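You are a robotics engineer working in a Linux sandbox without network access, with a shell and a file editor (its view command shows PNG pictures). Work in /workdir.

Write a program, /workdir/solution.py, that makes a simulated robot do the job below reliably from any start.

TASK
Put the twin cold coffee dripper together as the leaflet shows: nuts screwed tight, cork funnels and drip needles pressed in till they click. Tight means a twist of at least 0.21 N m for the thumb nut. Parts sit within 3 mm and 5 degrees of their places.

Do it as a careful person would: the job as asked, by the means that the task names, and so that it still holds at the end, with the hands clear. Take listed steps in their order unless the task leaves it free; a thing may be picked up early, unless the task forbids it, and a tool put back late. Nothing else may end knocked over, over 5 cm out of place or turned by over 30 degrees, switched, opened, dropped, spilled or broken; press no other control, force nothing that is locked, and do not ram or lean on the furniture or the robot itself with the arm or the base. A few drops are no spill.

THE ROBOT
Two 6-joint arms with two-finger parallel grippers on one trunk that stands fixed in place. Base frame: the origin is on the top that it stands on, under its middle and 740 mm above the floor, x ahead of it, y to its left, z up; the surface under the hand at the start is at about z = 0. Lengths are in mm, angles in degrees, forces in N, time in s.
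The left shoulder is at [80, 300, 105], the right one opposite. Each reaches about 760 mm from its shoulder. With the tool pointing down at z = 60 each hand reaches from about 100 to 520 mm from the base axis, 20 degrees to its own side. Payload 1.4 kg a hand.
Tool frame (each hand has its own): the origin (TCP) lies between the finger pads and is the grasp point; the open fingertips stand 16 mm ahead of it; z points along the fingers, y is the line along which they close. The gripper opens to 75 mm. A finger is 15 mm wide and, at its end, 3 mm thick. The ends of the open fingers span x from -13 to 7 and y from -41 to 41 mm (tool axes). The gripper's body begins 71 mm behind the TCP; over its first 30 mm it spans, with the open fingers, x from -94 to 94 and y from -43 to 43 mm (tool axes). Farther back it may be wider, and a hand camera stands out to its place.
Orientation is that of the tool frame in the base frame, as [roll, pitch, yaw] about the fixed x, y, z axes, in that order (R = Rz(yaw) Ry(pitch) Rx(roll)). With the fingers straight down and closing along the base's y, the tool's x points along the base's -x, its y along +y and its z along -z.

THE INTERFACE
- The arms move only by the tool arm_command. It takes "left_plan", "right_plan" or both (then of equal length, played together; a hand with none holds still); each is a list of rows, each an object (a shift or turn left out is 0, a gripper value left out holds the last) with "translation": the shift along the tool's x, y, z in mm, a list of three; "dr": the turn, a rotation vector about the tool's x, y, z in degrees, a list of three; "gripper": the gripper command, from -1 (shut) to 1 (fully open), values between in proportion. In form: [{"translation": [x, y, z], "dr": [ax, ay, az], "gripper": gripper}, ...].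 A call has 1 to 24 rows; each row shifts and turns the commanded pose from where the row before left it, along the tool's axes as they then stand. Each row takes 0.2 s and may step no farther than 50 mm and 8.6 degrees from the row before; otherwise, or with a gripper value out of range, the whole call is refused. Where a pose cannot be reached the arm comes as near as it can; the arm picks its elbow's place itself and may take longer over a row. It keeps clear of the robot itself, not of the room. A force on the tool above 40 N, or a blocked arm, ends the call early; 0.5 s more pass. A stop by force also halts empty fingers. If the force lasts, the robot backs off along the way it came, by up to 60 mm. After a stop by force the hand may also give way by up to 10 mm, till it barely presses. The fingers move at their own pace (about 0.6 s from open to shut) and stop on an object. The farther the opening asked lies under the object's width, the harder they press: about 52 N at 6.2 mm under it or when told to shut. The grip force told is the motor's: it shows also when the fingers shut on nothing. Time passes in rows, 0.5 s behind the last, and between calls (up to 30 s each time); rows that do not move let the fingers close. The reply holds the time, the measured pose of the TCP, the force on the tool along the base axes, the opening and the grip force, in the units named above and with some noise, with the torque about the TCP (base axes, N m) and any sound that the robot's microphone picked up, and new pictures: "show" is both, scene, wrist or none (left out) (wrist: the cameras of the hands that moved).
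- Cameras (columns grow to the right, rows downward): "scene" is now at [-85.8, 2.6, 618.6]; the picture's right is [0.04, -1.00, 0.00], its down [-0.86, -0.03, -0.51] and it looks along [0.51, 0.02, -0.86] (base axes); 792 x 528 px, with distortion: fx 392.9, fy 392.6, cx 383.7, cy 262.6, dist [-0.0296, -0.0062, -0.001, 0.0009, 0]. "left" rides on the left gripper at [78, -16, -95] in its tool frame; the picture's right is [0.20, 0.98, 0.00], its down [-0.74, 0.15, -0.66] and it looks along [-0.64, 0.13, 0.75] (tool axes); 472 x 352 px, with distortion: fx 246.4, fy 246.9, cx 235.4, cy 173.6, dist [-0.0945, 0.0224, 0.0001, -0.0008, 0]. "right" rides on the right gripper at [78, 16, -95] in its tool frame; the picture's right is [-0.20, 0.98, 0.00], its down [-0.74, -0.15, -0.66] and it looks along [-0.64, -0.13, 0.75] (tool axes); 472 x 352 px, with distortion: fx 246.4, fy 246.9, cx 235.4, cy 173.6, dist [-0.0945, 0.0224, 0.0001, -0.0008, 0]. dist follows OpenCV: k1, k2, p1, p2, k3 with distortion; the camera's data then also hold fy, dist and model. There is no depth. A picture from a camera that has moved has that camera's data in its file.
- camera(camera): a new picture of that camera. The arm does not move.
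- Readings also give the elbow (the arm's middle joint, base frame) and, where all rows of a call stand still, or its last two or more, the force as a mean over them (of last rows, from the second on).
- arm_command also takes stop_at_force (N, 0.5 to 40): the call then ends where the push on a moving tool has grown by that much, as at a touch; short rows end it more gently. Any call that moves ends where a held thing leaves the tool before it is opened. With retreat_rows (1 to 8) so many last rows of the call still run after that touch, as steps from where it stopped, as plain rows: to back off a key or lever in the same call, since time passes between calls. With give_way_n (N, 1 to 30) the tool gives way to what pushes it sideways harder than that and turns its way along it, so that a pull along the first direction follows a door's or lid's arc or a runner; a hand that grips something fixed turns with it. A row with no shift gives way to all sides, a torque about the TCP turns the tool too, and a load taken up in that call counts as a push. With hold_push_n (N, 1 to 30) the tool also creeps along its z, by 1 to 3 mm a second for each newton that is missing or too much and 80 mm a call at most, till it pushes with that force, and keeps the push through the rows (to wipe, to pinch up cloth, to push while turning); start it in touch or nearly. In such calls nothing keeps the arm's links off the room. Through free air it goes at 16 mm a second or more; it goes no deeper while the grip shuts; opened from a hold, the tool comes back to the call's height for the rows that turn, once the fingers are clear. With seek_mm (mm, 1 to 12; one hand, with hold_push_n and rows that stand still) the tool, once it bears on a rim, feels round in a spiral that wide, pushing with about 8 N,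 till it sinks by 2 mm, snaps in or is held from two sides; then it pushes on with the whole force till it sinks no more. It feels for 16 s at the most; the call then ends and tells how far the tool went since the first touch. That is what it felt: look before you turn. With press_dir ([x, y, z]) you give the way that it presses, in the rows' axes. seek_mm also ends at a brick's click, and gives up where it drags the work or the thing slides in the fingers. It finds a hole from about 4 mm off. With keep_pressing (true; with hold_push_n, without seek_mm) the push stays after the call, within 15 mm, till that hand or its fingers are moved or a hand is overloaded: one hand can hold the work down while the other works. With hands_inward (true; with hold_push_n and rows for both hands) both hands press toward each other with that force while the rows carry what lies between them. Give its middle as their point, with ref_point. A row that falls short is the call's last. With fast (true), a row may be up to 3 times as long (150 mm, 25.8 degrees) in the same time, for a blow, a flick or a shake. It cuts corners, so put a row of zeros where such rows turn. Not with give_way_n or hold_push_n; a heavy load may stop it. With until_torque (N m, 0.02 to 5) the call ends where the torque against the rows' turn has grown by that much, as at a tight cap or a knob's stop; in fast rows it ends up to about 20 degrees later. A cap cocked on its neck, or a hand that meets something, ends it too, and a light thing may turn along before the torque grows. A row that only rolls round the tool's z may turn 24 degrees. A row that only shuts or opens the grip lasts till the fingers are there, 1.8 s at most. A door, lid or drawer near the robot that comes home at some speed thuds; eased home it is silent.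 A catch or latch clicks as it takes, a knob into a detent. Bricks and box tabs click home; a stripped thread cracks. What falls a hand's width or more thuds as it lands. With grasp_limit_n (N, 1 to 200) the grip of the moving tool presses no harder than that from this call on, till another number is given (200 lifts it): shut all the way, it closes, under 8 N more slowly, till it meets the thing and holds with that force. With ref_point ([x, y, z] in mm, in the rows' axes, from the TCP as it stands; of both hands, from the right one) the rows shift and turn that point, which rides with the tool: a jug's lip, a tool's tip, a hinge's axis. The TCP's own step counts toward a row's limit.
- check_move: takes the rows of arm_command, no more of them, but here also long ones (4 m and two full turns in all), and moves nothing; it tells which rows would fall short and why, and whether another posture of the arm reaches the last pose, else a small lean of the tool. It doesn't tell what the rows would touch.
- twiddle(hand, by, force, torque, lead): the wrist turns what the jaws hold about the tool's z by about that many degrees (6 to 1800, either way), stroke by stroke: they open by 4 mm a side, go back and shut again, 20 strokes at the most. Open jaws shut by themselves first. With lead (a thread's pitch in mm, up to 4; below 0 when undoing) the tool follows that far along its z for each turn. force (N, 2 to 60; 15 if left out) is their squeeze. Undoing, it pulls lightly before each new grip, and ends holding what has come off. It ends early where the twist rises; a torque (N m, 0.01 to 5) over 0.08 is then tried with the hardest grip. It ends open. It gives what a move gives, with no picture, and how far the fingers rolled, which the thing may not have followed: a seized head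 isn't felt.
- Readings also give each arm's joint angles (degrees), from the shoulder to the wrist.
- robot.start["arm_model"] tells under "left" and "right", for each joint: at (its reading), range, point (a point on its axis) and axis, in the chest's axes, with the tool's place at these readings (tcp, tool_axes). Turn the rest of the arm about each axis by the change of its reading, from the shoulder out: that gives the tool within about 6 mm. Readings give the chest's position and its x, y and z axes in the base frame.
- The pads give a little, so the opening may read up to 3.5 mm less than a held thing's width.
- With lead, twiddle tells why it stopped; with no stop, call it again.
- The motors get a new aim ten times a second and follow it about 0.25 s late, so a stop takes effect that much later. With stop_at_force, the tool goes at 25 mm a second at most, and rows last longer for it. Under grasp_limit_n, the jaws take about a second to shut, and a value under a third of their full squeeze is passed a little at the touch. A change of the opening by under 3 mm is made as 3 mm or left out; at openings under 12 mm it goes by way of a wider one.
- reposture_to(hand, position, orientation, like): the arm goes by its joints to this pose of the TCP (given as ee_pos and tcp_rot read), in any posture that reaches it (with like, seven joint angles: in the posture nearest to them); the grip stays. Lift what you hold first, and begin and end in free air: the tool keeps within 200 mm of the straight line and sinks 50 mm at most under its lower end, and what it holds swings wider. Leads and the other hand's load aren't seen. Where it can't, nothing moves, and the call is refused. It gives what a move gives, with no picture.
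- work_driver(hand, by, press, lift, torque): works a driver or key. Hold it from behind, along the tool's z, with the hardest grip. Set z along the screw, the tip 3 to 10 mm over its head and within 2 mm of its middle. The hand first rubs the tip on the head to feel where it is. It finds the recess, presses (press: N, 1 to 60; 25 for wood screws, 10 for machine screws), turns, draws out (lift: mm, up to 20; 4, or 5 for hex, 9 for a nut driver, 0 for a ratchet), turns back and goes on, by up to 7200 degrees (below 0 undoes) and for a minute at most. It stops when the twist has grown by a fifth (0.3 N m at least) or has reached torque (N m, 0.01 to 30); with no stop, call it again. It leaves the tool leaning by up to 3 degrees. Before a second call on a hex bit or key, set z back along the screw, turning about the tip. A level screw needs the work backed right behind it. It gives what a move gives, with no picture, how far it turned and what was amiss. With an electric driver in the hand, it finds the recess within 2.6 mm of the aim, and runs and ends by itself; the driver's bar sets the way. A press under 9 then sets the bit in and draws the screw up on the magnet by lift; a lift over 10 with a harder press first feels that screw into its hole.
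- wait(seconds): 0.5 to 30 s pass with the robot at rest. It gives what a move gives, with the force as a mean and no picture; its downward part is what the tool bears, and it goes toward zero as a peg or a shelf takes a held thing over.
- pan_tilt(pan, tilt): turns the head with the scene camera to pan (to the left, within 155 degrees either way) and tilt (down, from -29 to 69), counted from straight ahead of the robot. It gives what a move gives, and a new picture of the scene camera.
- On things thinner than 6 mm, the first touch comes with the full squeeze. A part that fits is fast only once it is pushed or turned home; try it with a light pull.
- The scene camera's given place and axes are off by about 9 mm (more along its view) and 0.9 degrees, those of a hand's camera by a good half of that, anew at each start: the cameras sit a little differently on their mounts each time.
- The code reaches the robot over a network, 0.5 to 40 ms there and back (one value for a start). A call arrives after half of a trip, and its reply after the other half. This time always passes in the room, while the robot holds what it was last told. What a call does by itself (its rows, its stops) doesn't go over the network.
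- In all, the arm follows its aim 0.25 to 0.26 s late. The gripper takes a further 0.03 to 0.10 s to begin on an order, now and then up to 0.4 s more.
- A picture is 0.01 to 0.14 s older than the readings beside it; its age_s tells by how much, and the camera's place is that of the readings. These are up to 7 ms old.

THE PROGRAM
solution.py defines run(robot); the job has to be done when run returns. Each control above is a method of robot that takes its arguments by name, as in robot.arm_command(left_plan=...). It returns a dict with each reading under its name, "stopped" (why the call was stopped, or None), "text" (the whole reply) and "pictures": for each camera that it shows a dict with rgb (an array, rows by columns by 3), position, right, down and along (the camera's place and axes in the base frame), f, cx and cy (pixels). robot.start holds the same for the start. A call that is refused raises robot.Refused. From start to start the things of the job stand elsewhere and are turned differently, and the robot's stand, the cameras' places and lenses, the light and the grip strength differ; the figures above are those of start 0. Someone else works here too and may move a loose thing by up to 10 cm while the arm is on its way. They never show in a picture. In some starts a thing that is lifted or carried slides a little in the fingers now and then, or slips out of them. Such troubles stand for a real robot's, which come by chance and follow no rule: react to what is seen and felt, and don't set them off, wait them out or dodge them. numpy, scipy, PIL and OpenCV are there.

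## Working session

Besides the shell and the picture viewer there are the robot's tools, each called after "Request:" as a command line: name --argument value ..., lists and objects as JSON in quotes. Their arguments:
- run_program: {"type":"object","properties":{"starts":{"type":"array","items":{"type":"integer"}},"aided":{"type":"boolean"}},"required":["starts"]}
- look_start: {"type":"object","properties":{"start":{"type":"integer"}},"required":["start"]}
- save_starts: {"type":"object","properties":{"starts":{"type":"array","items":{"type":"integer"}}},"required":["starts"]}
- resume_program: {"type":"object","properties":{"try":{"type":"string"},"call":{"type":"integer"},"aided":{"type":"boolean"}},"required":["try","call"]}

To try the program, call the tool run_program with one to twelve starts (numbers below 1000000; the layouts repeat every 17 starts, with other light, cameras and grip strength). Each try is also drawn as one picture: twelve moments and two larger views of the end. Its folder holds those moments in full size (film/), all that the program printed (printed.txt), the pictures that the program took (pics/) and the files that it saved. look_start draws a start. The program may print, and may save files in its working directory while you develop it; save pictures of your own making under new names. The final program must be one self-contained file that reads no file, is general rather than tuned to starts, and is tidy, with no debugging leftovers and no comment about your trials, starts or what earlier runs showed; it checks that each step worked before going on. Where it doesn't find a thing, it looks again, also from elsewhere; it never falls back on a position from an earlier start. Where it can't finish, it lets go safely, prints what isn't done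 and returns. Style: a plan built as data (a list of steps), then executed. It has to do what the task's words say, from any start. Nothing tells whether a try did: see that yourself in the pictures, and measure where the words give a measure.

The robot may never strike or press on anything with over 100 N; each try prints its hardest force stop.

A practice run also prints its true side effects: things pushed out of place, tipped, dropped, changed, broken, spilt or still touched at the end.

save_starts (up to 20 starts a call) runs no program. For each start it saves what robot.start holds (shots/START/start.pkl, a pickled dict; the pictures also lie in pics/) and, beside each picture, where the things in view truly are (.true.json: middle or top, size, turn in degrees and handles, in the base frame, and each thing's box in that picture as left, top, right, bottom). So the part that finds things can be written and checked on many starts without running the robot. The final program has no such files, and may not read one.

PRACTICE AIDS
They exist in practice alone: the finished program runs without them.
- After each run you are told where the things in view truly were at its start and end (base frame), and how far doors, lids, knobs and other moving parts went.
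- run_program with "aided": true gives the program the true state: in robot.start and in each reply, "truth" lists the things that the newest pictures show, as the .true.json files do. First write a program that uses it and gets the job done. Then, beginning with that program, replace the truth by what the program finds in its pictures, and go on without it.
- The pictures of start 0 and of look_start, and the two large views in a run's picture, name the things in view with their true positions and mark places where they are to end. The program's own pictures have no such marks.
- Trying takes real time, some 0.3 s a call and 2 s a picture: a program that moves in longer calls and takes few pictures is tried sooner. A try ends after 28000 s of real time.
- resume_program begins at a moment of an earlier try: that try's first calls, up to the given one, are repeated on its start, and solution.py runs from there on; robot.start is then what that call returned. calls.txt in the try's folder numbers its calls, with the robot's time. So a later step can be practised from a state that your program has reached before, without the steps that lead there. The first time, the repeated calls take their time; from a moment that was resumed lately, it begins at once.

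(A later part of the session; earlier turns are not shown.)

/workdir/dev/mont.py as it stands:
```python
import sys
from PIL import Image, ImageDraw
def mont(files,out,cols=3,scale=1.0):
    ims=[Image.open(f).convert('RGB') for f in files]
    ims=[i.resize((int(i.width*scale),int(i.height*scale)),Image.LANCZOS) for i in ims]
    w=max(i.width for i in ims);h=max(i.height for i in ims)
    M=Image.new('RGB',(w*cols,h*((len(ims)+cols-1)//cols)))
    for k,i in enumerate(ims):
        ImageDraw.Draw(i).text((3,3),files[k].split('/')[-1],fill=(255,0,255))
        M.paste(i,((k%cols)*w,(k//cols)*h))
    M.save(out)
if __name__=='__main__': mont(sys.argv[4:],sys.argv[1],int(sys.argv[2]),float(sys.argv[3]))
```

Request:
run_program --starts '[0,1,2,3,4,5,6,7,8]' --aided true

```text
start 0: the program ran to its end; ended at 101 s after 31 calls; force stops 0; side effects: none; picture: runs/034_start0/film.png
truly, at the start (base frame, mm): dripper shelf middle [245.0, -30.0, 17.0], turned -90.0 degrees; dripper leg middle [490.0, 20.0, 76.0], turned -90.0 degrees; coffee flask middle [113.0, -52.0, 36.0], turned -65.0 degrees; grounds cup middle [398.0, 277.0, 34.0], turned -13.0 degrees; mesh filter middle [231.0, 335.0, 30.0], turned 12.0 degrees; water tank middle [506.0, 275.0, 48.0], turned -175.0 degrees; tank lid middle [464.0, 172.0, 8.0], turned 104.0 degrees; dripper leg middle [490.0, -80.0, 76.0], turned -90.0 degrees; coffee flask middle [235.0, -333.0, 36.0], turned -85.0 degrees; grounds cup middle [339.0, -254.0, 34.0], turned -24.0 degrees; mesh filter middle [132.0, -232.0, 30.0], turned -8.0 degrees; water tank middle [653.0, -326.0, 48.0], turned -99.0 degrees; tank lid middle [477.0, -155.0, 8.0], turned -170.0 degrees; cork funnel middle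 [106.0, 101.0, 8.0], turned 166.0 degrees; thumb nut middle [200.0, 244.0, 8.0], turned -12.0 degrees; drip needle middle [230.0, -217.0, 52.0], turned 90.0 degrees
truly, at the end (base frame, mm): dripper shelf middle [245.0, -30.0, 17.0], turned -90.0 degrees; dripper leg middle [490.0, 20.0, 76.0], turned -90.0 degrees; coffee flask middle [113.0, -52.0, 36.0], turned -65.0 degrees; grounds cup middle [398.0, 277.0, 34.0], turned -13.0 degrees; mesh filter middle [231.0, 335.0, 30.0], turned 12.0 degrees; water tank middle [506.0, 275.0, 48.0], turned -175.0 degrees; tank lid middle [464.0, 172.0, 8.0], turned 104.0 degrees; dripper leg middle [490.0, -80.0, 76.0], turned -90.0 degrees; coffee flask middle [235.0, -333.0, 36.0], turned -85.0 degrees; grounds cup middle [339.0, -254.0, 34.0], turned -24.0 degrees; mesh filter middle [132.0, -232.0, 30.0], turned -8.0 degrees; water tank middle [653.0, -326.0, 48.0], turned -99.0 degrees; tank lid middle [477.0, -155.0, 8.0], turned -170.0 degrees; cork funnel middle [106.0, 101.0, 8.0], turned 166.0 degrees; thumb nut middle [200.0, 244.0, 8.0], turned -12.0 degrees; drip needle middle [230.0, -217.0, 52.0], turned 90.0 degrees

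start 1: the program ran to its end; ended at 86 s after 28 calls; force stops 0; side effects: none; picture: runs/034_start1/film.png
truly, at the start (base frame, mm): dripper shelf middle [245.0, 70.0, 17.0], turned -90.0 degrees; dripper leg middle [490.0, 120.0, 76.0], turned -90.0 degrees; coffee flask middle [147.0, 184.0, 36.0], turned -118.0 degrees; grounds cup middle [475.0, 242.0, 34.0], turned -118.0 degrees; mesh filter middle [391.0, 309.0, 30.0], turned 91.0 degrees; water tank middle [492.0, 355.0, 48.0], turned 171.0 degrees; dripper leg middle [490.0, 20.0, 76.0], turned -90.0 degrees; coffee flask middle [131.0, -148.0, 36.0], turned -85.0 degrees; grounds cup middle [316.0, -143.0, 34.0], turned -120.0 degrees; mesh filter middle [425.0, -168.0, 30.0], turned -16.0 degrees; water tank middle [473.0, -77.0, 48.0], turned -8.0 degrees; tank lid middle [291.0, -237.0, 8.0], turned -163.0 degrees; cork funnel middle [284.0, 276.0, 8.0], turned 101.0 degrees; thumb nut middle [199.0, 304.0, 8.0], turned 66.0 degrees; drip needle middle [230.0, -117.0, 52.0], turned 90.0 degrees; cork funnel middle [619.0, -220.0, 8.0], turned -66.0 degrees
truly, at the end (base frame, mm): dripper shelf middle [245.0, 70.0, 17.0], turned -90.0 degrees; dripper leg middle [490.0, 120.0, 76.0], turned -90.0 degrees; coffee flask middle [147.0, 184.0, 36.0], turned -118.0 degrees; grounds cup middle [475.0, 242.0, 34.0], turned -118.0 degrees; mesh filter middle [391.0, 309.0, 30.0], turned 91.0 degrees; water tank middle [492.0, 355.0, 48.0], turned 171.0 degrees; tank lid middle [249.0, 461.0, 8.0], turned 173.0 degrees; dripper leg middle [490.0, 20.0, 76.0], turned -90.0 degrees; coffee flask middle [131.0, -148.0, 36.0], turned -85.0 degrees; grounds cup middle [316.0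, -143.0, 34.0], turned -120.0 degrees; mesh filter middle [425.0, -168.0, 30.0], turned -16.0 degrees; water tank middle [473.0, -77.0, 48.0], turned -8.0 degrees; tank lid middle [291.0, -237.0, 8.0], turned -163.0 degrees; cork funnel middle [284.0, 276.0, 8.0], turned 101.0 degrees; thumb nut middle [199.0, 304.0, 8.0], turned 66.0 degrees; drip needle middle [230.0, -117.0, 52.0], turned 90.0 degrees

start 2: the program ran to its end; ended at 98 s after 30 calls; force stops 0; side effects: none; picture: runs/034_start2/film.png
truly, at the start (base frame, mm): dripper shelf middle [245.0, 70.0, 17.0], turned -90.0 degrees; dripper leg middle [490.0, 120.0, 76.0], turned -90.0 degrees; coffee flask middle [132.0, 145.0, 36.0], turned 112.0 degrees; grounds cup middle [560.0, 452.0, 34.0], turned -27.0 degrees; mesh filter middle [481.0, 207.0, 30.0], turned 110.0 degrees; water tank middle [289.0, 406.0, 48.0], turned -1.0 degrees; tank lid middle [273.0, 300.0, 8.0], turned -64.0 degrees; dripper leg middle [490.0, 20.0, 76.0], turned -90.0 degrees; coffee flask middle [673.0, -226.0, 36.0], turned 113.0 degrees; grounds cup middle [480.0, -226.0, 34.0], turned 100.0 degrees; mesh filter middle [576.0, -207.0, 30.0], turned 156.0 degrees; water tank middle [334.0, -258.0, 48.0], turned -173.0 degrees; tank lid middle [372.0, -126.0, 8.0], turned 105.0 degrees; cork funnel middle [166.0, 247.0, 8.0], turned -10.0 degrees; thumb nut middle [455.0, 301.0, 8.0], turned -140.0 degrees; drip needle middle [230.0, -117.0, 52.0], turned 90.0 degrees
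truly, at the end (base frame, mm): dripper shelf middle [245.0, 70.0, 17.0], turned -90.0 degrees; dripper leg middle [490.0, 120.0, 76.0], turned -90.0 degrees; coffee flask middle [132.0, 145.0, 36.0], turned 112.0 degrees; grounds cup middle [560.0, 452.0, 34.0], turned -27.0 degrees; mesh filter middle [481.0, 207.0, 30.0], turned 110.0 degrees; water tank middle [289.0, 406.0, 48.0], turned -1.0 degrees; tank lid middle [273.0, 300.0, 8.0], turned -64.0 degrees; dripper leg middle [490.0, 20.0, 76.0], turned -90.0 degrees; coffee flask middle [673.0, -226.0, 36.0], turned 113.0 degrees; grounds cup middle [480.0, -226.0, 34.0], turned 100.0 degrees; mesh filter middle [576.0, -207.0, 30.0], turned 156.0 degrees; water tank middle [334.0, -258.0, 48.0], turned -173.0 degrees; tank lid middle [372.0, -126.0, 8.0], turned 105.0 degrees; cork funnel middle [166.0, 247.0, 8.0], turned -10.0 degrees; thumb nut middle [455.0, 301.0, 8.0], turned -140.0 degrees; drip needle middle [230.0, -117.0, 52.0], turned 90.0 degrees

start 3: the program ran to its end; ended at 95 s after 29 calls; force stops 0; side effects: none; picture: runs/034_start3/film.png
truly, at the start (base frame, mm): dripper shelf middle [245.0, 270.0, 17.0], turned -90.0 degrees; dripper leg middle [490.0, 320.0, 76.0], turned -90.0 degrees; coffee flask middle [464.0, 511.0, 36.0], turned -108.0 degrees; grounds cup middle [537.0, 651.0, 34.0], turned 123.0 degrees; mesh filter middle [361.0, 496.0, 30.0], turned 90.0 degrees; water tank middle [549.0, 530.0, 48.0], turned 88.0 degrees; tank lid middle [484.0, 407.0, 8.0], turned -155.0 degrees; dripper leg middle [490.0, 220.0, 76.0], turned -90.0 degrees; coffee flask middle [314.0, -58.0, 36.0], turned 2.0 degrees; grounds cup middle [407.0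, -22.0, 34.0], turned -90.0 degrees; mesh filter middle [141.0, -57.0, 30.0], turned 78.0 degrees; water tank middle [485.0, 17.0, 48.0], turned 166.0 degrees; tank lid middle [610.0, -41.0, 8.0], turned 166.0 degrees; cork funnel middle [193.0, 475.0, 8.0], turned 160.0 degrees; drip needle middle [230.0, 83.0, 52.0], turned 90.0 degrees; cork funnel middle [392.0, 58.0, 8.0], turned 76.0 degrees
truly, at the end (base frame, mm): dripper shelf middle [245.0, 270.0, 17.0], turned -90.0 degrees; dripper leg middle [490.0, 320.0, 76.0], turned -90.0 degrees; coffee flask middle [464.0, 511.0, 36.0], turned -108.0 degrees; grounds cup middle [537.0, 651.0, 34.0], turned 123.0 degrees; mesh filter middle [361.0, 496.0, 30.0], turned 90.0 degrees; water tank middle [549.0, 530.0, 48.0], turned 88.0 degrees; tank lid middle [484.0, 407.0, 8.0], turned -155.0 degrees; dripper leg middle [490.0, 220.0, 76.0], turned -90.0 degrees; coffee flask middle [314.0, -58.0, 36.0], turned 2.0 degrees; grounds cup middle [407.0, -22.0, 34.0], turned -90.0 degrees; mesh filter middle [141.0, -57.0, 30.0], turned 78.0 degrees; water tank middle [485.0, 17.0, 48.0], turned 166.0 degrees; tank lid middle [610.0, -41.0, 8.0], turned 166.0 degrees; cork funnel middle [193.0, 475.0, 8.0], turned 160.0 degrees; thumb nut middle [123.0, 422.0, 8.0], turned -67.0 degrees; drip needle middle [230.0, 83.0, 52.0], turned 90.0 degrees

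start 4: the program ran to its end; ended at 99 s after 31 calls; force stops 0; side effects: none; picture: runs/034_start4/film.png
truly, at the start (base frame, mm): dripper shelf middle [245.0, -80.0, 17.0], turned -90.0 degrees; dripper leg middle [490.0, -30.0, 76.0], turned -90.0 degrees; coffee flask middle [274.0, 268.0, 36.0], turned 177.0 degrees; grounds cup middle [497.0, 208.0, 34.0], turned -56.0 degrees; mesh filter middle [482.0, 76.0, 30.0], turned -47.0 degrees; water tank middle [660.0, 225.0, 48.0], turned 151.0 degrees; tank lid middle [389.0, 198.0, 8.0], turned 87.0 degrees; dripper leg middle [490.0, -130.0, 76.0], turned -90.0 degrees; coffee flask middle [167.0, -215.0, 36.0], turned 7.0 degrees; grounds cup middle [380.0, -333.0, 34.0], turned -174.0 degrees; mesh filter middle [668.0, -372.0, 30.0], turned 4.0 degrees; water tank middle [479.0, -393.0, 48.0], turned 137.0 degrees; tank lid middle [482.0, -277.0, 8.0], turned 91.0 degrees; cork funnel middle [147.0, 57.0, 8.0], turned -114.0 degrees; thumb nut middle [148.0, 136.0, 8.0], turned -143.0 degrees; drip needle middle [230.0, -267.0, 52.0], turned 90.0 degrees
truly, at the end (base frame, mm): dripper shelf middle [245.0, -80.0, 17.0], turned -90.0 degrees; dripper leg middle [490.0, -30.0, 76.0], turned -90.0 degrees; coffee flask middle [274.0, 268.0, 36.0], turned 177.0 degrees; grounds cup middle [497.0, 208.0, 34.0], turned -56.0 degrees; mesh filter middle [482.0, 76.0, 30.0], turned -47.0 degrees; water tank middle [660.0, 225.0, 48.0], turned 151.0 degrees; tank lid middle [389.0, 198.0, 8.0], turned 87.0 degrees; dripper leg middle [490.0, -130.0, 76.0], turned -90.0 degrees; coffee flask middle [167.0, -215.0, 36.0], turned 7.0 degrees; grounds cup middle [380.0, -333.0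, 34.0], turned -174.0 degrees; mesh filter middle [668.0, -372.0, 30.0], turned 4.0 degrees; water tank middle [479.0, -393.0, 48.0], turned 137.0 degrees; tank lid middle [482.0, -277.0, 8.0], turned 91.0 degrees; cork funnel middle [147.0, 57.0, 8.0], turned -114.0 degrees; thumb nut middle [148.0, 136.0, 8.0], turned -143.0 degrees; drip needle middle [230.0, -267.0, 52.0], turned 90.0 degrees

start 5: the program ran to its end; ended at 99 s after 30 calls; force stops 0; side effects: none; picture: runs/034_start5/film.png
truly, at the start (base frame, mm): dripper shelf middle [245.0, 270.0, 17.0], turned -90.0 degrees; dripper leg middle [490.0, 320.0, 76.0], turned -90.0 degrees; coffee flask middle [131.0, 473.0, 36.0], turned -120.0 degrees; grounds cup middle [317.0, 470.0, 34.0], turned 31.0 degrees; mesh filter middle [567.0, 651.0, 30.0], turned -126.0 degrees; water tank middle [486.0, 585.0, 48.0], turned -97.0 degrees; tank lid middle [406.0, 470.0, 8.0], turned -89.0 degrees; dripper leg middle [490.0, 220.0, 76.0], turned -90.0 degrees; coffee flask middle [359.0, -44.0, 36.0], turned 30.0 degrees; grounds cup middle [387.0, 54.0, 34.0], turned 128.0 degrees; mesh filter middle [299.0, 46.0, 30.0], turned -25.0 degrees; water tank middle [588.0, -4.0, 48.0], turned -177.0 degrees; tank lid middle [480.0, 44.0, 8.0], turned 106.0 degrees; cork funnel middle [275.0, 566.0, 8.0], turned -76.0 degrees; thumb nut middle [489.0, 483.0, 8.0], turned 27.0 degrees; drip needle middle [230.0, 83.0, 52.0], turned 90.0 degrees
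truly, at the end (base frame, mm): dripper shelf middle [245.0, 270.0, 17.0], turned -90.0 degrees; dripper leg middle [490.0, 320.0, 76.0], turned -90.0 degrees; coffee flask middle [131.0, 473.0, 36.0], turned -120.0 degrees; grounds cup middle [317.0, 470.0, 34.0], turned 31.0 degrees; mesh filter middle [567.0, 651.0, 30.0], turned -126.0 degrees; water tank middle [486.0, 585.0, 48.0], turned -97.0 degrees; tank lid middle [406.0, 470.0, 8.0], turned -89.0 degrees; dripper leg middle [490.0, 220.0, 76.0], turned -90.0 degrees; coffee flask middle [359.0, -44.0, 36.0], turned 30.0 degrees; grounds cup middle [387.0, 54.0, 34.0], turned 128.0 degrees; mesh filter middle [299.0, 46.0, 30.0], turned -25.0 degrees; water tank middle [588.0, -4.0, 48.0], turned -177.0 degrees; tank lid middle [480.0, 44.0, 8.0], turned 106.0 degrees; cork funnel middle [275.0, 566.0, 8.0], turned -76.0 degrees; thumb nut middle [489.0, 483.0, 8.0], turned 27.0 degrees; drip needle middle [230.0, 83.0, 52.0], turned 90.0 degrees

start 6: the program ran to its end; ended at 108 s after 34 calls; force stops 0; side effects: none; picture: runs/034_start6/film.png
truly, at the start (base frame, mm): dripper shelf middle [245.0, -230.0, 17.0], turned -90.0 degrees; dripper leg middle [490.0, -180.0, 76.0], turned -90.0 degrees; coffee flask middle [292.0, 150.0, 36.0], turned -19.0 degrees; grounds cup middle [287.0, 54.0, 34.0], turned 3.0 degrees; mesh filter middle [122.0, -179.0, 30.0], turned -45.0 degrees; water tank middle [461.0, 97.0, 48.0], turned 34.0 degrees; tank lid middle [436.0, -18.0, 8.0], turned 61.0 degrees; dripper leg middle [490.0, -280.0, 76.0], turned -90.0 degrees; coffee flask middle [103.0, -520.0, 36.0], turned 21.0 degrees; grounds cup middle [463.0, -528.0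, 34.0], turned 37.0 degrees; mesh filter middle [488.0, -447.0, 30.0], turned 82.0 degrees; water tank middle [633.0, -538.0, 48.0], turned -132.0 degrees; tank lid middle [487.0, -371.0, 8.0], turned 97.0 degrees; cork funnel middle [145.0, 115.0, 8.0], turned -126.0 degrees; thumb nut middle [157.0, -28.0, 8.0], turned 179.0 degrees; drip needle middle [230.0, -417.0, 52.0], turned 90.0 degrees
truly, at the end (base frame, mm): dripper shelf middle [245.0, -230.0, 17.0], turned -90.0 degrees; dripper leg middle [490.0, -180.0, 76.0], turned -90.0 degrees; coffee flask middle [292.0, 150.0, 36.0], turned -19.0 degrees; grounds cup middle [287.0, 54.0, 34.0], turned 3.0 degrees; mesh filter middle [122.0, -179.0, 30.0], turned -45.0 degrees; water tank middle [461.0, 97.0, 48.0], turned 34.0 degrees; tank lid middle [436.0, -18.0, 8.0], turned 61.0 degrees; dripper leg middle [490.0, -280.0, 76.0], turned -90.0 degrees; coffee flask middle [103.0, -520.0, 36.0], turned 21.0 degrees; grounds cup middle [463.0, -528.0, 34.0], turned 37.0 degrees; mesh filter middle [488.0, -447.0, 30.0], turned 82.0 degrees; water tank middle [633.0, -538.0, 48.0], turned -132.0 degrees; tank lid middle [487.0, -371.0, 8.0], turned 97.0 degrees; cork funnel middle [145.0, 115.0, 8.0], turned -126.0 degrees; thumb nut middle [157.0, -28.0, 8.0], turned 179.0 degrees; drip needle middle [230.0, -417.0, 52.0], turned 90.0 degrees

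start 7: the program ran to its end; ended at 89 s after 28 calls; force stops 0; side effects: none; picture: runs/034_start7/film.png
truly, at the start (base frame, mm): dripper shelf middle [245.0, 170.0, 17.0], turned -90.0 degrees; dripper leg middle [490.0, 220.0, 76.0], turned -90.0 degrees; coffee flask middle [111.0, 459.0, 36.0], turned 148.0 degrees; grounds cup middle [402.0, 452.0, 34.0], turned -92.0 degrees; mesh filter middle [487.0, 507.0, 30.0], turned 83.0 degrees; water tank middle [610.0, 484.0, 48.0], turned 108.0 degrees; tank lid middle [248.0, 519.0, 8.0], turned -70.0 degrees; dripper leg middle [490.0, 120.0, 76.0], turned -90.0 degrees; coffee flask middle [310.0, -138.0, 36.0], turned 141.0 degrees; grounds cup middle [160.0, -147.0, 34.0], turned 167.0 degrees; mesh filter middle [467.0, -51.0, 30.0], turned 96.0 degrees; water tank middle [540.0, -157.0, 48.0], turned 34.0 degrees; tank lid middle [475.0, 33.0, 8.0], turned 93.0 degrees; cork funnel middle [363.0, 374.0, 8.0], turned 101.0 degrees; thumb nut middle [157.0, 307.0, 8.0], turned 148.0 degrees; drip needle middle [230.0, -17.0, 52.0], turned 90.0 degrees
truly, at the end (base frame, mm): dripper shelf middle [245.0, 170.0, 17.0], turned -90.0 degrees; dripper leg middle [490.0, 220.0, 76.0], turned -90.0 degrees; coffee flask middle [111.0, 459.0, 36.0], turned 148.0 degrees; grounds cup middle [402.0, 452.0, 34.0], turned -92.0 degrees; mesh filter middle [487.0, 507.0, 30.0], turned 83.0 degrees; water tank middle [610.0, 484.0, 48.0], turned 108.0 degrees; tank lid middle [248.0, 519.0, 8.0], turned -70.0 degrees; dripper leg middle [490.0, 120.0, 76.0], turned -90.0 degrees; coffee flask middle [310.0, -138.0, 36.0], turned 141.0 degrees; grounds cup middle [160.0, -147.0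, 34.0], turned 167.0 degrees; mesh filter middle [467.0, -51.0, 30.0], turned 96.0 degrees; water tank middle [540.0, -157.0, 48.0], turned 34.0 degrees; tank lid middle [475.0, 33.0, 8.0], turned 93.0 degrees; cork funnel middle [363.0, 374.0, 8.0], turned 101.0 degrees; thumb nut middle [157.0, 307.0, 8.0], turned 148.0 degrees; drip needle middle [230.0, -17.0, 52.0], turned 90.0 degrees

start 8: the program ran to its end; ended at 97 s after 31 calls; force stops 0; side effects: none; picture: runs/034_start8/film.png
truly, at the start (base frame, mm): dripper shelf middle [245.0, 70.0, 17.0], turned -90.0 degrees; dripper leg middle [490.0, 120.0, 76.0], turned -90.0 degrees; coffee flask middle [494.0, 335.0, 36.0], turned -150.0 degrees; grounds cup middle [478.0, 220.0, 34.0], turned -31.0 degrees; water tank middle [340.0, 349.0, 48.0], turned -116.0 degrees; tank lid middle [607.0, 354.0, 8.0], turned -65.0 degrees; dripper leg middle [490.0, 20.0, 76.0], turned -90.0 degrees; coffee flask middle [320.0, -175.0, 36.0], turned -175.0 degrees; grounds cup middle [159.0, 2.0, 34.0], turned -91.0 degrees; mesh filter middle [625.0, -208.0, 30.0], turned 83.0 degrees; water tank middle [73.0, -97.0, 48.0], turned 117.0 degrees; tank lid middle [445.0, -148.0, 8.0], turned 92.0 degrees; thumb nut middle [66.0, 131.0, 8.0], turned -29.0 degrees; drip needle middle [230.0, -117.0, 52.0], turned 90.0 degrees; cork funnel middle [488.0, -245.0, 8.0], turned 125.0 degrees; thumb nut middle [172.0, 68.0, 8.0], turned -61.0 degrees
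truly, at the end (base frame, mm): dripper shelf middle [245.0, 70.0, 17.0], turned -90.0 degrees; dripper leg middle [490.0, 120.0, 76.0], turned -90.0 degrees; coffee flask middle [494.0, 335.0, 36.0], turned -150.0 degrees; grounds cup middle [478.0, 220.0, 34.0], turned -31.0 degrees; mesh filter middle [577.0, 449.0, 30.0], turned 148.0 degrees; water tank middle [340.0, 349.0, 48.0], turned -116.0 degrees; tank lid middle [607.0, 354.0, 8.0], turned -65.0 degrees; dripper leg middle [490.0, 20.0, 76.0], turned -90.0 degrees; coffee flask middle [320.0, -175.0, 36.0], turned -175.0 degrees; grounds cup middle [159.0, 2.0, 34.0], turned -91.0 degrees; mesh filter middle [625.0, -208.0, 30.0], turned 83.0 degrees; water tank middle [73.0, -97.0, 48.0], turned 117.0 degrees; tank lid middle [445.0, -148.0, 8.0], turned 92.0 degrees; cork funnel middle [176.0, 418.0, 8.0], turned -92.0 degrees; thumb nut middle [66.0, 131.0, 8.0], turned -29.0 degrees; drip needle middle [230.0, -117.0, 52.0], turned 90.0 degrees
```

Request:
run_program --starts '[9,10,11,12,13,14,15,16]' --aided true

```text
start 9: the program ran to its end; ended at 95 s after 30 calls; force stops 0; side effects: none; picture: runs/035_start9/film.png
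truly, at the start (base frame, mm): dripper shelf middle [245.0, 270.0, 17.0], turned -90.0 degrees; dripper leg middle [490.0, 320.0, 76.0], turned -90.0 degrees; coffee flask middle [485.0, 500.0, 36.0], turned -78.0 degrees; grounds cup middle [130.0, 560.0, 34.0], turned 94.0 degrees; mesh filter middle [490.0, 402.0, 30.0], turned 72.0 degrees; water tank middle [337.0, 571.0, 48.0], turned -70.0 degrees; tank lid middle [628.0, 606.0, 8.0], turned -56.0 degrees; dripper leg middle [490.0, 220.0, 76.0], turned -90.0 degrees; coffee flask middle [313.0, 47.0, 36.0], turned 12.0 degrees; grounds cup middle [587.0, 3.0, 34.0], turned -97.0 degrees; mesh filter middle [472.0, 146.0, 30.0], turned 153.0 degrees; water tank middle [494.0, -27.0, 48.0], turned -59.0 degrees; tank lid middle [464.0, 66.0, 8.0], turned 7.0 degrees; cork funnel middle [325.0, 473.0, 8.0], turned 128.0 degrees; thumb nut middle [218.0, 483.0, 8.0], turned -111.0 degrees; drip needle middle [230.0, 83.0, 52.0], turned 90.0 degrees
truly, at the end (base frame, mm): dripper shelf middle [245.0, 270.0, 17.0], turned -90.0 degrees; dripper leg middle [490.0, 320.0, 76.0], turned -90.0 degrees; coffee flask middle [485.0, 500.0, 36.0], turned -78.0 degrees; grounds cup middle [130.0, 560.0, 34.0], turned 94.0 degrees; mesh filter middle [490.0, 402.0, 30.0], turned 72.0 degrees; water tank middle [337.0, 571.0, 48.0], turned -70.0 degrees; tank lid middle [628.0, 606.0, 8.0], turned -56.0 degrees; dripper leg middle [490.0, 220.0, 76.0], turned -90.0 degrees; coffee flask middle [313.0, 47.0, 36.0], turned 12.0 degrees; grounds cup middle [587.0, 3.0, 34.0], turned -97.0 degrees; mesh filter middle [472.0, 146.0, 30.0], turned 153.0 degrees; water tank middle [494.0, -27.0, 48.0], turned -59.0 degrees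; tank lid middle [464.0, 66.0, 8.0], turned 7.0 degrees; cork funnel middle [325.0, 473.0, 8.0], turned 128.0 degrees; thumb nut middle [218.0, 483.0, 8.0], turned -111.0 degrees; drip needle middle [230.0, 83.0, 52.0], turned 90.0 degrees

start 10: the program ran to its end; ended at 94 s after 29 calls; force stops 0; side effects: none; picture: runs/035_start10/film.png
truly, at the start (base frame, mm): dripper shelf middle [245.0, 20.0, 17.0], turned -90.0 degrees; dripper leg middle [490.0, 70.0, 76.0], turned -90.0 degrees; coffee flask middle [260.0, 315.0, 36.0], turned -119.0 degrees; grounds cup middle [348.0, 271.0, 34.0], turned -67.0 degrees; mesh filter middle [131.0, 164.0, 30.0], turned -144.0 degrees; water tank middle [609.0, 327.0, 48.0], turned -33.0 degrees; tank lid middle [491.0, 266.0, 8.0], turned 89.0 degrees; dripper leg middle [490.0, -30.0, 76.0], turned -90.0 degrees; coffee flask middle [292.0, -273.0, 36.0], turned 155.0 degrees; grounds cup middle [382.0, -276.0, 34.0], turned 5.0 degrees; mesh filter middle [165.0, -211.0, 30.0], turned -17.0 degrees; water tank middle [498.0, -263.0, 48.0], turned 155.0 degrees; tank lid middle [639.0, -257.0, 8.0], turned -95.0 degrees; cork funnel middle [151.0, -7.0, 8.0], turned 86.0 degrees; thumb nut middle [186.0, 318.0, 8.0], turned -141.0 degrees; drip needle middle [230.0, -167.0, 52.0], turned 90.0 degrees
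truly, at the end (base frame, mm): dripper shelf middle [245.0, 20.0, 17.0], turned -90.0 degrees; dripper leg middle [490.0, 70.0, 76.0], turned -90.0 degrees; coffee flask middle [260.0, 315.0, 36.0], turned -119.0 degrees; grounds cup middle [348.0, 271.0, 34.0], turned -67.0 degrees; mesh filter middle [131.0, 164.0, 30.0], turned -144.0 degrees; water tank middle [609.0, 327.0, 48.0], turned -33.0 degrees; tank lid middle [491.0, 266.0, 8.0], turned 89.0 degrees; dripper leg middle [490.0, -30.0, 76.0], turned -90.0 degrees; coffee flask middle [292.0, -273.0, 36.0], turned 155.0 degrees; grounds cup middle [382.0, -276.0, 34.0], turned 5.0 degrees; mesh filter middle [165.0, -211.0, 30.0], turned -17.0 degrees; water tank middle [498.0, -263.0, 48.0], turned 155.0 degrees; tank lid middle [639.0, -257.0, 8.0], turned -95.0 degrees; cork funnel middle [151.0, -7.0, 8.0], turned 86.0 degrees; thumb nut middle [186.0, 318.0, 8.0], turned -141.0 degrees; drip needle middle [230.0, -167.0, 52.0], turned 90.0 degrees

start 11: the program ran to its end; ended at 103 s after 31 calls; force stops 0; side effects: none; picture: runs/035_start11/film.png
truly, at the start (base frame, mm): dripper shelf middle [245.0, -30.0, 17.0], turned -90.0 degrees; dripper leg middle [490.0, 20.0, 76.0], turned -90.0 degrees; coffee flask middle [279.0, 182.0, 36.0], turned 114.0 degrees; grounds cup middle [477.0, 263.0, 34.0], turned -100.0 degrees; mesh filter middle [117.0, 0.0, 30.0], turned -94.0 degrees; water tank middle [248.0, 361.0, 48.0], turned -39.0 degrees; tank lid middle [479.0, 155.0, 8.0], turned 102.0 degrees; dripper leg middle [490.0, -80.0, 76.0], turned -90.0 degrees; coffee flask middle [463.0, -242.0, 36.0], turned -105.0 degrees; grounds cup middle [49.0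, -126.0, 34.0], turned -123.0 degrees; mesh filter middle [157.0, -202.0, 30.0], turned 9.0 degrees; water tank middle [519.0, -340.0, 48.0], turned -102.0 degrees; tank lid middle [390.0, -329.0, 8.0], turned -72.0 degrees; cork funnel middle [117.0, 117.0, 8.0], turned -144.0 degrees; thumb nut middle [412.0, 285.0, 8.0], turned -70.0 degrees; drip needle middle [230.0, -217.0, 52.0], turned 90.0 degrees
truly, at the end (base frame, mm): dripper shelf middle [245.0, -30.0, 17.0], turned -90.0 degrees; dripper leg middle [490.0, 20.0, 76.0], turned -90.0 degrees; coffee flask middle [279.0, 182.0, 36.0], turned 114.0 degrees; grounds cup middle [477.0, 263.0, 34.0], turned -100.0 degrees; mesh filter middle [117.0, 0.0, 30.0], turned -94.0 degrees; water tank middle [248.0, 361.0, 48.0], turned -39.0 degrees; tank lid middle [479.0, 155.0, 8.0], turned 102.0 degrees; dripper leg middle [490.0, -80.0, 76.0], turned -90.0 degrees; coffee flask middle [463.0, -242.0, 36.0], turned -105.0 degrees; grounds cup middle [49.0, -126.0, 34.0], turned -123.0 degrees; mesh filter middle [157.0, -202.0, 30.0], turned 9.0 degrees; water tank middle [519.0, -340.0, 48.0], turned -102.0 degrees; tank lid middle [390.0, -329.0, 8.0], turned -72.0 degrees; cork funnel middle [117.0, 117.0, 8.0], turned -144.0 degrees; thumb nut middle [412.0, 285.0, 8.0], turned -70.0 degrees; drip needle middle [230.0, -217.0, 52.0], turned 90.0 degrees

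start 12: the program ran to its end; ended at 94 s after 30 calls; force stops 0; side effects: none; picture: runs/035_start12/film.png
truly, at the start (base frame, mm): dripper shelf middle [245.0, 70.0, 17.0], turned -90.0 degrees; dripper leg middle [490.0, 120.0, 76.0], turned -90.0 degrees; coffee flask middle [532.0, 351.0, 36.0], turned -130.0 degrees; grounds cup middle [207.0, 459.0, 34.0], turned -34.0 degrees; mesh filter middle [406.0, 339.0, 30.0], turned -125.0 degrees; water tank middle [568.0, 444.0, 48.0], turned -60.0 degrees; tank lid middle [481.0, 196.0, 8.0], turned -70.0 degrees; dripper leg middle [490.0, 20.0, 76.0], turned -90.0 degrees; coffee flask middle [400.0, -132.0, 36.0], turned 75.0 degrees; grounds cup middle [508.0, -236.0, 34.0], turned -15.0 degrees; mesh filter middle [106.0, -88.0, 30.0], turned -176.0 degrees; water tank middle [414.0, -224.0, 48.0], turned 160.0 degrees; tank lid middle [159.0, -193.0, 8.0], turned 148.0 degrees; cork funnel middle [161.0, 258.0, 8.0], turned -64.0 degrees; thumb nut middle [158.0, 170.0, 8.0], turned 134.0 degrees; drip needle middle [230.0, -117.0, 52.0], turned 90.0 degrees
truly, at the end (base frame, mm): dripper shelf middle [245.0, 70.0, 17.0], turned -90.0 degrees; dripper leg middle [490.0, 120.0, 76.0], turned -90.0 degrees; coffee flask middle [532.0, 351.0, 36.0], turned -130.0 degrees; grounds cup middle [207.0, 459.0, 34.0], turned -34.0 degrees; mesh filter middle [406.0, 339.0, 30.0], turned -125.0 degrees; water tank middle [568.0, 444.0, 48.0], turned -60.0 degrees; tank lid middle [481.0, 196.0, 8.0], turned -70.0 degrees; dripper leg middle [490.0, 20.0, 76.0], turned -90.0 degrees; coffee flask middle [400.0, -132.0, 36.0], turned 75.0 degrees; grounds cup middle [508.0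, -236.0, 34.0], turned -15.0 degrees; mesh filter middle [106.0, -88.0, 30.0], turned -176.0 degrees; water tank middle [414.0, -224.0, 48.0], turned 160.0 degrees; tank lid middle [159.0, -193.0, 8.0], turned 148.0 degrees; cork funnel middle [161.0, 258.0, 8.0], turned -64.0 degrees; thumb nut middle [158.0, 170.0, 8.0], turned 134.0 degrees; drip needle middle [230.0, -117.0, 52.0], turned 90.0 degrees

start 13: the program ran to its end; ended at 95 s after 29 calls; force stops 0; side effects: none; picture: runs/035_start13/film.png
truly, at the start (base frame, mm): dripper shelf middle [245.0, 270.0, 17.0], turned -90.0 degrees; dripper leg middle [490.0, 320.0, 76.0], turned -90.0 degrees; coffee flask middle [191.0, 646.0, 36.0], turned -82.0 degrees; grounds cup middle [421.0, 526.0, 34.0], turned -170.0 degrees; mesh filter middle [296.0, 523.0, 30.0], turned -8.0 degrees; water tank middle [513.0, 605.0, 48.0], turned -169.0 degrees; tank lid middle [480.0, 399.0, 8.0], turned 105.0 degrees; dripper leg middle [490.0, 220.0, 76.0], turned -90.0 degrees; coffee flask middle [100.0, 83.0, 36.0], turned -38.0 degrees; grounds cup middle [136.0, 177.0, 34.0], turned 80.0 degrees; mesh filter middle [385.0, 53.0, 30.0], turned -177.0 degrees; water tank middle [607.0, -58.0, 48.0], turned 0.0 degrees; tank lid middle [505.0, -26.0, 8.0], turned -97.0 degrees; cork funnel middle [78.0, 484.0, 8.0], turned 118.0 degrees; thumb nut middle [156.0, 384.0, 8.0], turned 158.0 degrees; drip needle middle [230.0, 83.0, 52.0], turned 90.0 degrees
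truly, at the end (base frame, mm): dripper shelf middle [245.0, 270.0, 17.0], turned -90.0 degrees; dripper leg middle [490.0, 320.0, 76.0], turned -90.0 degrees; coffee flask middle [191.0, 646.0, 36.0], turned -82.0 degrees; grounds cup middle [421.0, 526.0, 34.0], turned -170.0 degrees; mesh filter middle [296.0, 523.0, 30.0], turned -8.0 degrees; water tank middle [513.0, 605.0, 48.0], turned -169.0 degrees; tank lid middle [480.0, 399.0, 8.0], turned 105.0 degrees; dripper leg middle [490.0, 220.0, 76.0], turned -90.0 degrees; coffee flask middle [100.0, 83.0, 36.0], turned -38.0 degrees; grounds cup middle [136.0, 177.0, 34.0], turned 80.0 degrees; mesh filter middle [385.0, 53.0, 30.0], turned -177.0 degrees; water tank middle [607.0, -58.0, 48.0], turned 0.0 degrees; tank lid middle [505.0, -26.0, 8.0], turned -97.0 degrees; cork funnel middle [78.0, 484.0, 8.0], turned 118.0 degrees; thumb nut middle [156.0, 384.0, 8.0], turned 158.0 degrees; drip needle middle [230.0, 83.0, 52.0], turned 90.0 degrees

start 14: the program ran to its end; ended at 104 s after 31 calls; force stops 0; side effects: none; picture: runs/035_start14/film.png
truly, at the start (base frame, mm): dripper shelf middle [245.0, 270.0, 17.0], turned -90.0 degrees; dripper leg middle [490.0, 320.0, 76.0], turned -90.0 degrees; coffee flask middle [321.0, 595.0, 36.0], turned 24.0 degrees; grounds cup middle [472.0, 596.0, 34.0], turned 162.0 degrees; mesh filter middle [253.0, 502.0, 30.0], turned 87.0 degrees; water tank middle [588.0, 541.0, 48.0], turned 108.0 degrees; tank lid middle [409.0, 469.0, 8.0], turned 70.0 degrees; dripper leg middle [490.0, 220.0, 76.0], turned -90.0 degrees; coffee flask middle [364.0, 56.0, 36.0], turned 1.0 degrees; grounds cup middle [343.0, -46.0, 34.0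], turned -60.0 degrees; mesh filter middle [489.0, 141.0, 30.0], turned -91.0 degrees; water tank middle [451.0, 63.0, 48.0], turned -82.0 degrees; tank lid middle [149.0, -10.0, 8.0], turned 108.0 degrees; cork funnel middle [75.0, 496.0, 8.0], turned -133.0 degrees; thumb nut middle [308.0, 456.0, 8.0], turned 174.0 degrees; drip needle middle [230.0, 83.0, 52.0], turned 90.0 degrees
truly, at the end (base frame, mm): dripper shelf middle [245.0, 270.0, 17.0], turned -90.0 degrees; dripper leg middle [490.0, 320.0, 76.0], turned -90.0 degrees; coffee flask middle [321.0, 595.0, 36.0], turned 24.0 degrees; grounds cup middle [472.0, 596.0, 34.0], turned 162.0 degrees; mesh filter middle [253.0, 502.0, 30.0], turned 87.0 degrees; water tank middle [588.0, 541.0, 48.0], turned 108.0 degrees; tank lid middle [409.0, 469.0, 8.0], turned 70.0 degrees; dripper leg middle [490.0, 220.0, 76.0], turned -90.0 degrees; coffee flask middle [364.0, 56.0, 36.0], turned 1.0 degrees; grounds cup middle [343.0, -46.0, 34.0], turned -60.0 degrees; mesh filter middle [489.0, 141.0, 30.0], turned -91.0 degrees; water tank middle [451.0, -11.0, 48.0], turned -84.0 degrees; tank lid middle [149.0, -10.0, 8.0], turned 108.0 degrees; thumb nut middle [308.0, 456.0, 8.0], turned 174.0 degrees; drip needle middle [230.0, 83.0, 52.0], turned 90.0 degrees; cork funnel middle [620.0, 12.0, 8.0], turned -88.0 degrees

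start 15: the program ran to its end; ended at 109 s after 32 calls; force stops 0; side effects: none; picture: runs/035_start15/film.png
truly, at the start (base frame, mm): dripper shelf middle [245.0, 170.0, 17.0], turned -90.0 degrees; dripper leg middle [490.0, 220.0, 76.0], turned -90.0 degrees; coffee flask middle [185.0, 427.0, 36.0], turned -37.0 degrees; grounds cup middle [514.0, 551.0, 34.0], turned -114.0 degrees; mesh filter middle [266.0, 544.0, 30.0], turned 178.0 degrees; water tank middle [304.0, 373.0, 48.0], turned 159.0 degrees; tank lid middle [548.0, 437.0, 8.0], turned 160.0 degrees; dripper leg middle [490.0, 120.0, 76.0], turned -90.0 degrees; coffee flask middle [54.0, 100.0, 36.0], turned 1.0 degrees; grounds cup middle [368.0, -137.0, 34.0], turned 44.0 degrees; mesh filter middle [479.0, -15.0, 30.0], turned -82.0 degrees; water tank middle [553.0, -165.0, 48.0], turned 84.0 degrees; tank lid middle [352.0, -40.0, 8.0], turned -127.0 degrees; cork funnel middle [452.0, 442.0, 8.0], turned 168.0 degrees; thumb nut middle [166.0, 264.0, 8.0], turned 162.0 degrees; drip needle middle [230.0, -17.0, 52.0], turned 90.0 degrees
truly, at the end (base frame, mm): dripper shelf middle [245.0, 170.0, 17.0], turned -90.0 degrees; dripper leg middle [490.0, 220.0, 76.0], turned -90.0 degrees; coffee flask middle [185.0, 427.0, 36.0], turned -37.0 degrees; grounds cup middle [514.0, 551.0, 34.0], turned -114.0 degrees; mesh filter middle [266.0, 544.0, 30.0], turned 178.0 degrees; water tank middle [304.0, 373.0, 48.0], turned 159.0 degrees; tank lid middle [548.0, 437.0, 8.0], turned 160.0 degrees; dripper leg middle [490.0, 120.0, 76.0], turned -90.0 degrees; coffee flask middle [54.0, 100.0, 36.0], turned 1.0 degrees; grounds cup middle [368.0, -137.0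, 34.0], turned 44.0 degrees; mesh filter middle [479.0, -15.0, 30.0], turned -82.0 degrees; water tank middle [553.0, -165.0, 48.0], turned 84.0 degrees; tank lid middle [352.0, -40.0, 8.0], turned -127.0 degrees; cork funnel middle [452.0, 442.0, 8.0], turned 168.0 degrees; thumb nut middle [166.0, 264.0, 8.0], turned 162.0 degrees; drip needle middle [230.0, -17.0, 52.0], turned 90.0 degrees

start 16: the program ran to its end; ended at 96 s after 30 calls; force stops 0; side effects: none; picture: runs/035_start16/film.png
truly, at the start (base frame, mm): dripper shelf middle [245.0, 270.0, 17.0], turned -90.0 degrees; dripper leg middle [490.0, 320.0, 76.0], turned -90.0 degrees; coffee flask middle [279.0, 643.0, 36.0], turned 8.0 degrees; grounds cup middle [119.0, 487.0, 34.0], turned 65.0 degrees; mesh filter middle [396.0, 480.0, 30.0], turned 103.0 degrees; water tank middle [481.0, 470.0, 48.0], turned -125.0 degrees; tank lid middle [500.0, 586.0, 8.0], turned 31.0 degrees; dripper leg middle [490.0, 220.0, 76.0], turned -90.0 degrees; coffee flask middle [134.0, -31.0, 36.0], turned 81.0 degrees; grounds cup middle [372.0, 64.0, 34.0], turned 167.0 degrees; mesh filter middle [236.0, -35.0, 30.0], turned 154.0 degrees; water tank middle [579.0, -7.0, 48.0], turned 132.0 degrees; tank lid middle [476.0, 147.0, 8.0], turned 161.0 degrees; cork funnel middle [309.0, 551.0, 8.0], turned -173.0 degrees; thumb nut middle [411.0, 550.0, 8.0], turned -92.0 degrees; drip needle middle [230.0, 83.0, 52.0], turned 90.0 degrees
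truly, at the end (base frame, mm): dripper shelf middle [245.0, 270.0, 17.0], turned -90.0 degrees; dripper leg middle [490.0, 320.0, 76.0], turned -90.0 degrees; coffee flask middle [279.0, 643.0, 36.0], turned 8.0 degrees; grounds cup middle [119.0, 487.0, 34.0], turned 65.0 degrees; mesh filter middle [396.0, 480.0, 30.0], turned 103.0 degrees; water tank middle [481.0, 470.0, 48.0], turned -125.0 degrees; tank lid middle [500.0, 586.0, 8.0], turned 31.0 degrees; dripper leg middle [490.0, 220.0, 76.0], turned -90.0 degrees; coffee flask middle [134.0, -31.0, 36.0], turned 81.0 degrees; grounds cup middle [372.0, 64.0, 34.0], turned 167.0 degrees; mesh filter middle [236.0, -35.0, 30.0], turned 154.0 degrees; water tank middle [579.0, -7.0, 48.0], turned 132.0 degrees; tank lid middle [476.0, 147.0, 8.0], turned 161.0 degrees; cork funnel middle [309.0, 551.0, 8.0], turned -173.0 degrees; thumb nut middle [411.0, 550.0, 8.0], turned -92.0 degrees; drip needle middle [230.0, 83.0, 52.0], turned 90.0 degrees
```

```bash
cd /workdir; ls runs/034_start4/pics | head -30; python3 dev/mont.py /tmp/m.png 2 1 $(ls runs/034_start4/pics/*scene.png | sed -n '2p;4p') $(ls runs/034_start3/pics/*scene.png | sed -n '2p;5p')
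```

```text
000_left.json
000_left.png
000_right.json
000_right.png
000_scene.json
000_scene.png
009_scene.json
009_scene.png
010_scene.json
010_scene.png
011_scene.json
011_scene.png
012_scene.json
012_scene.png
017_left.json
017_left.png
020_left.json
020_left.png
021_left.json
021_left.png
023_left.json
023_left.png
024_left.json
024_left.png
026_left.json
026_left.png
034_right.json
034_right.png
037_right.json
037_right.png
```

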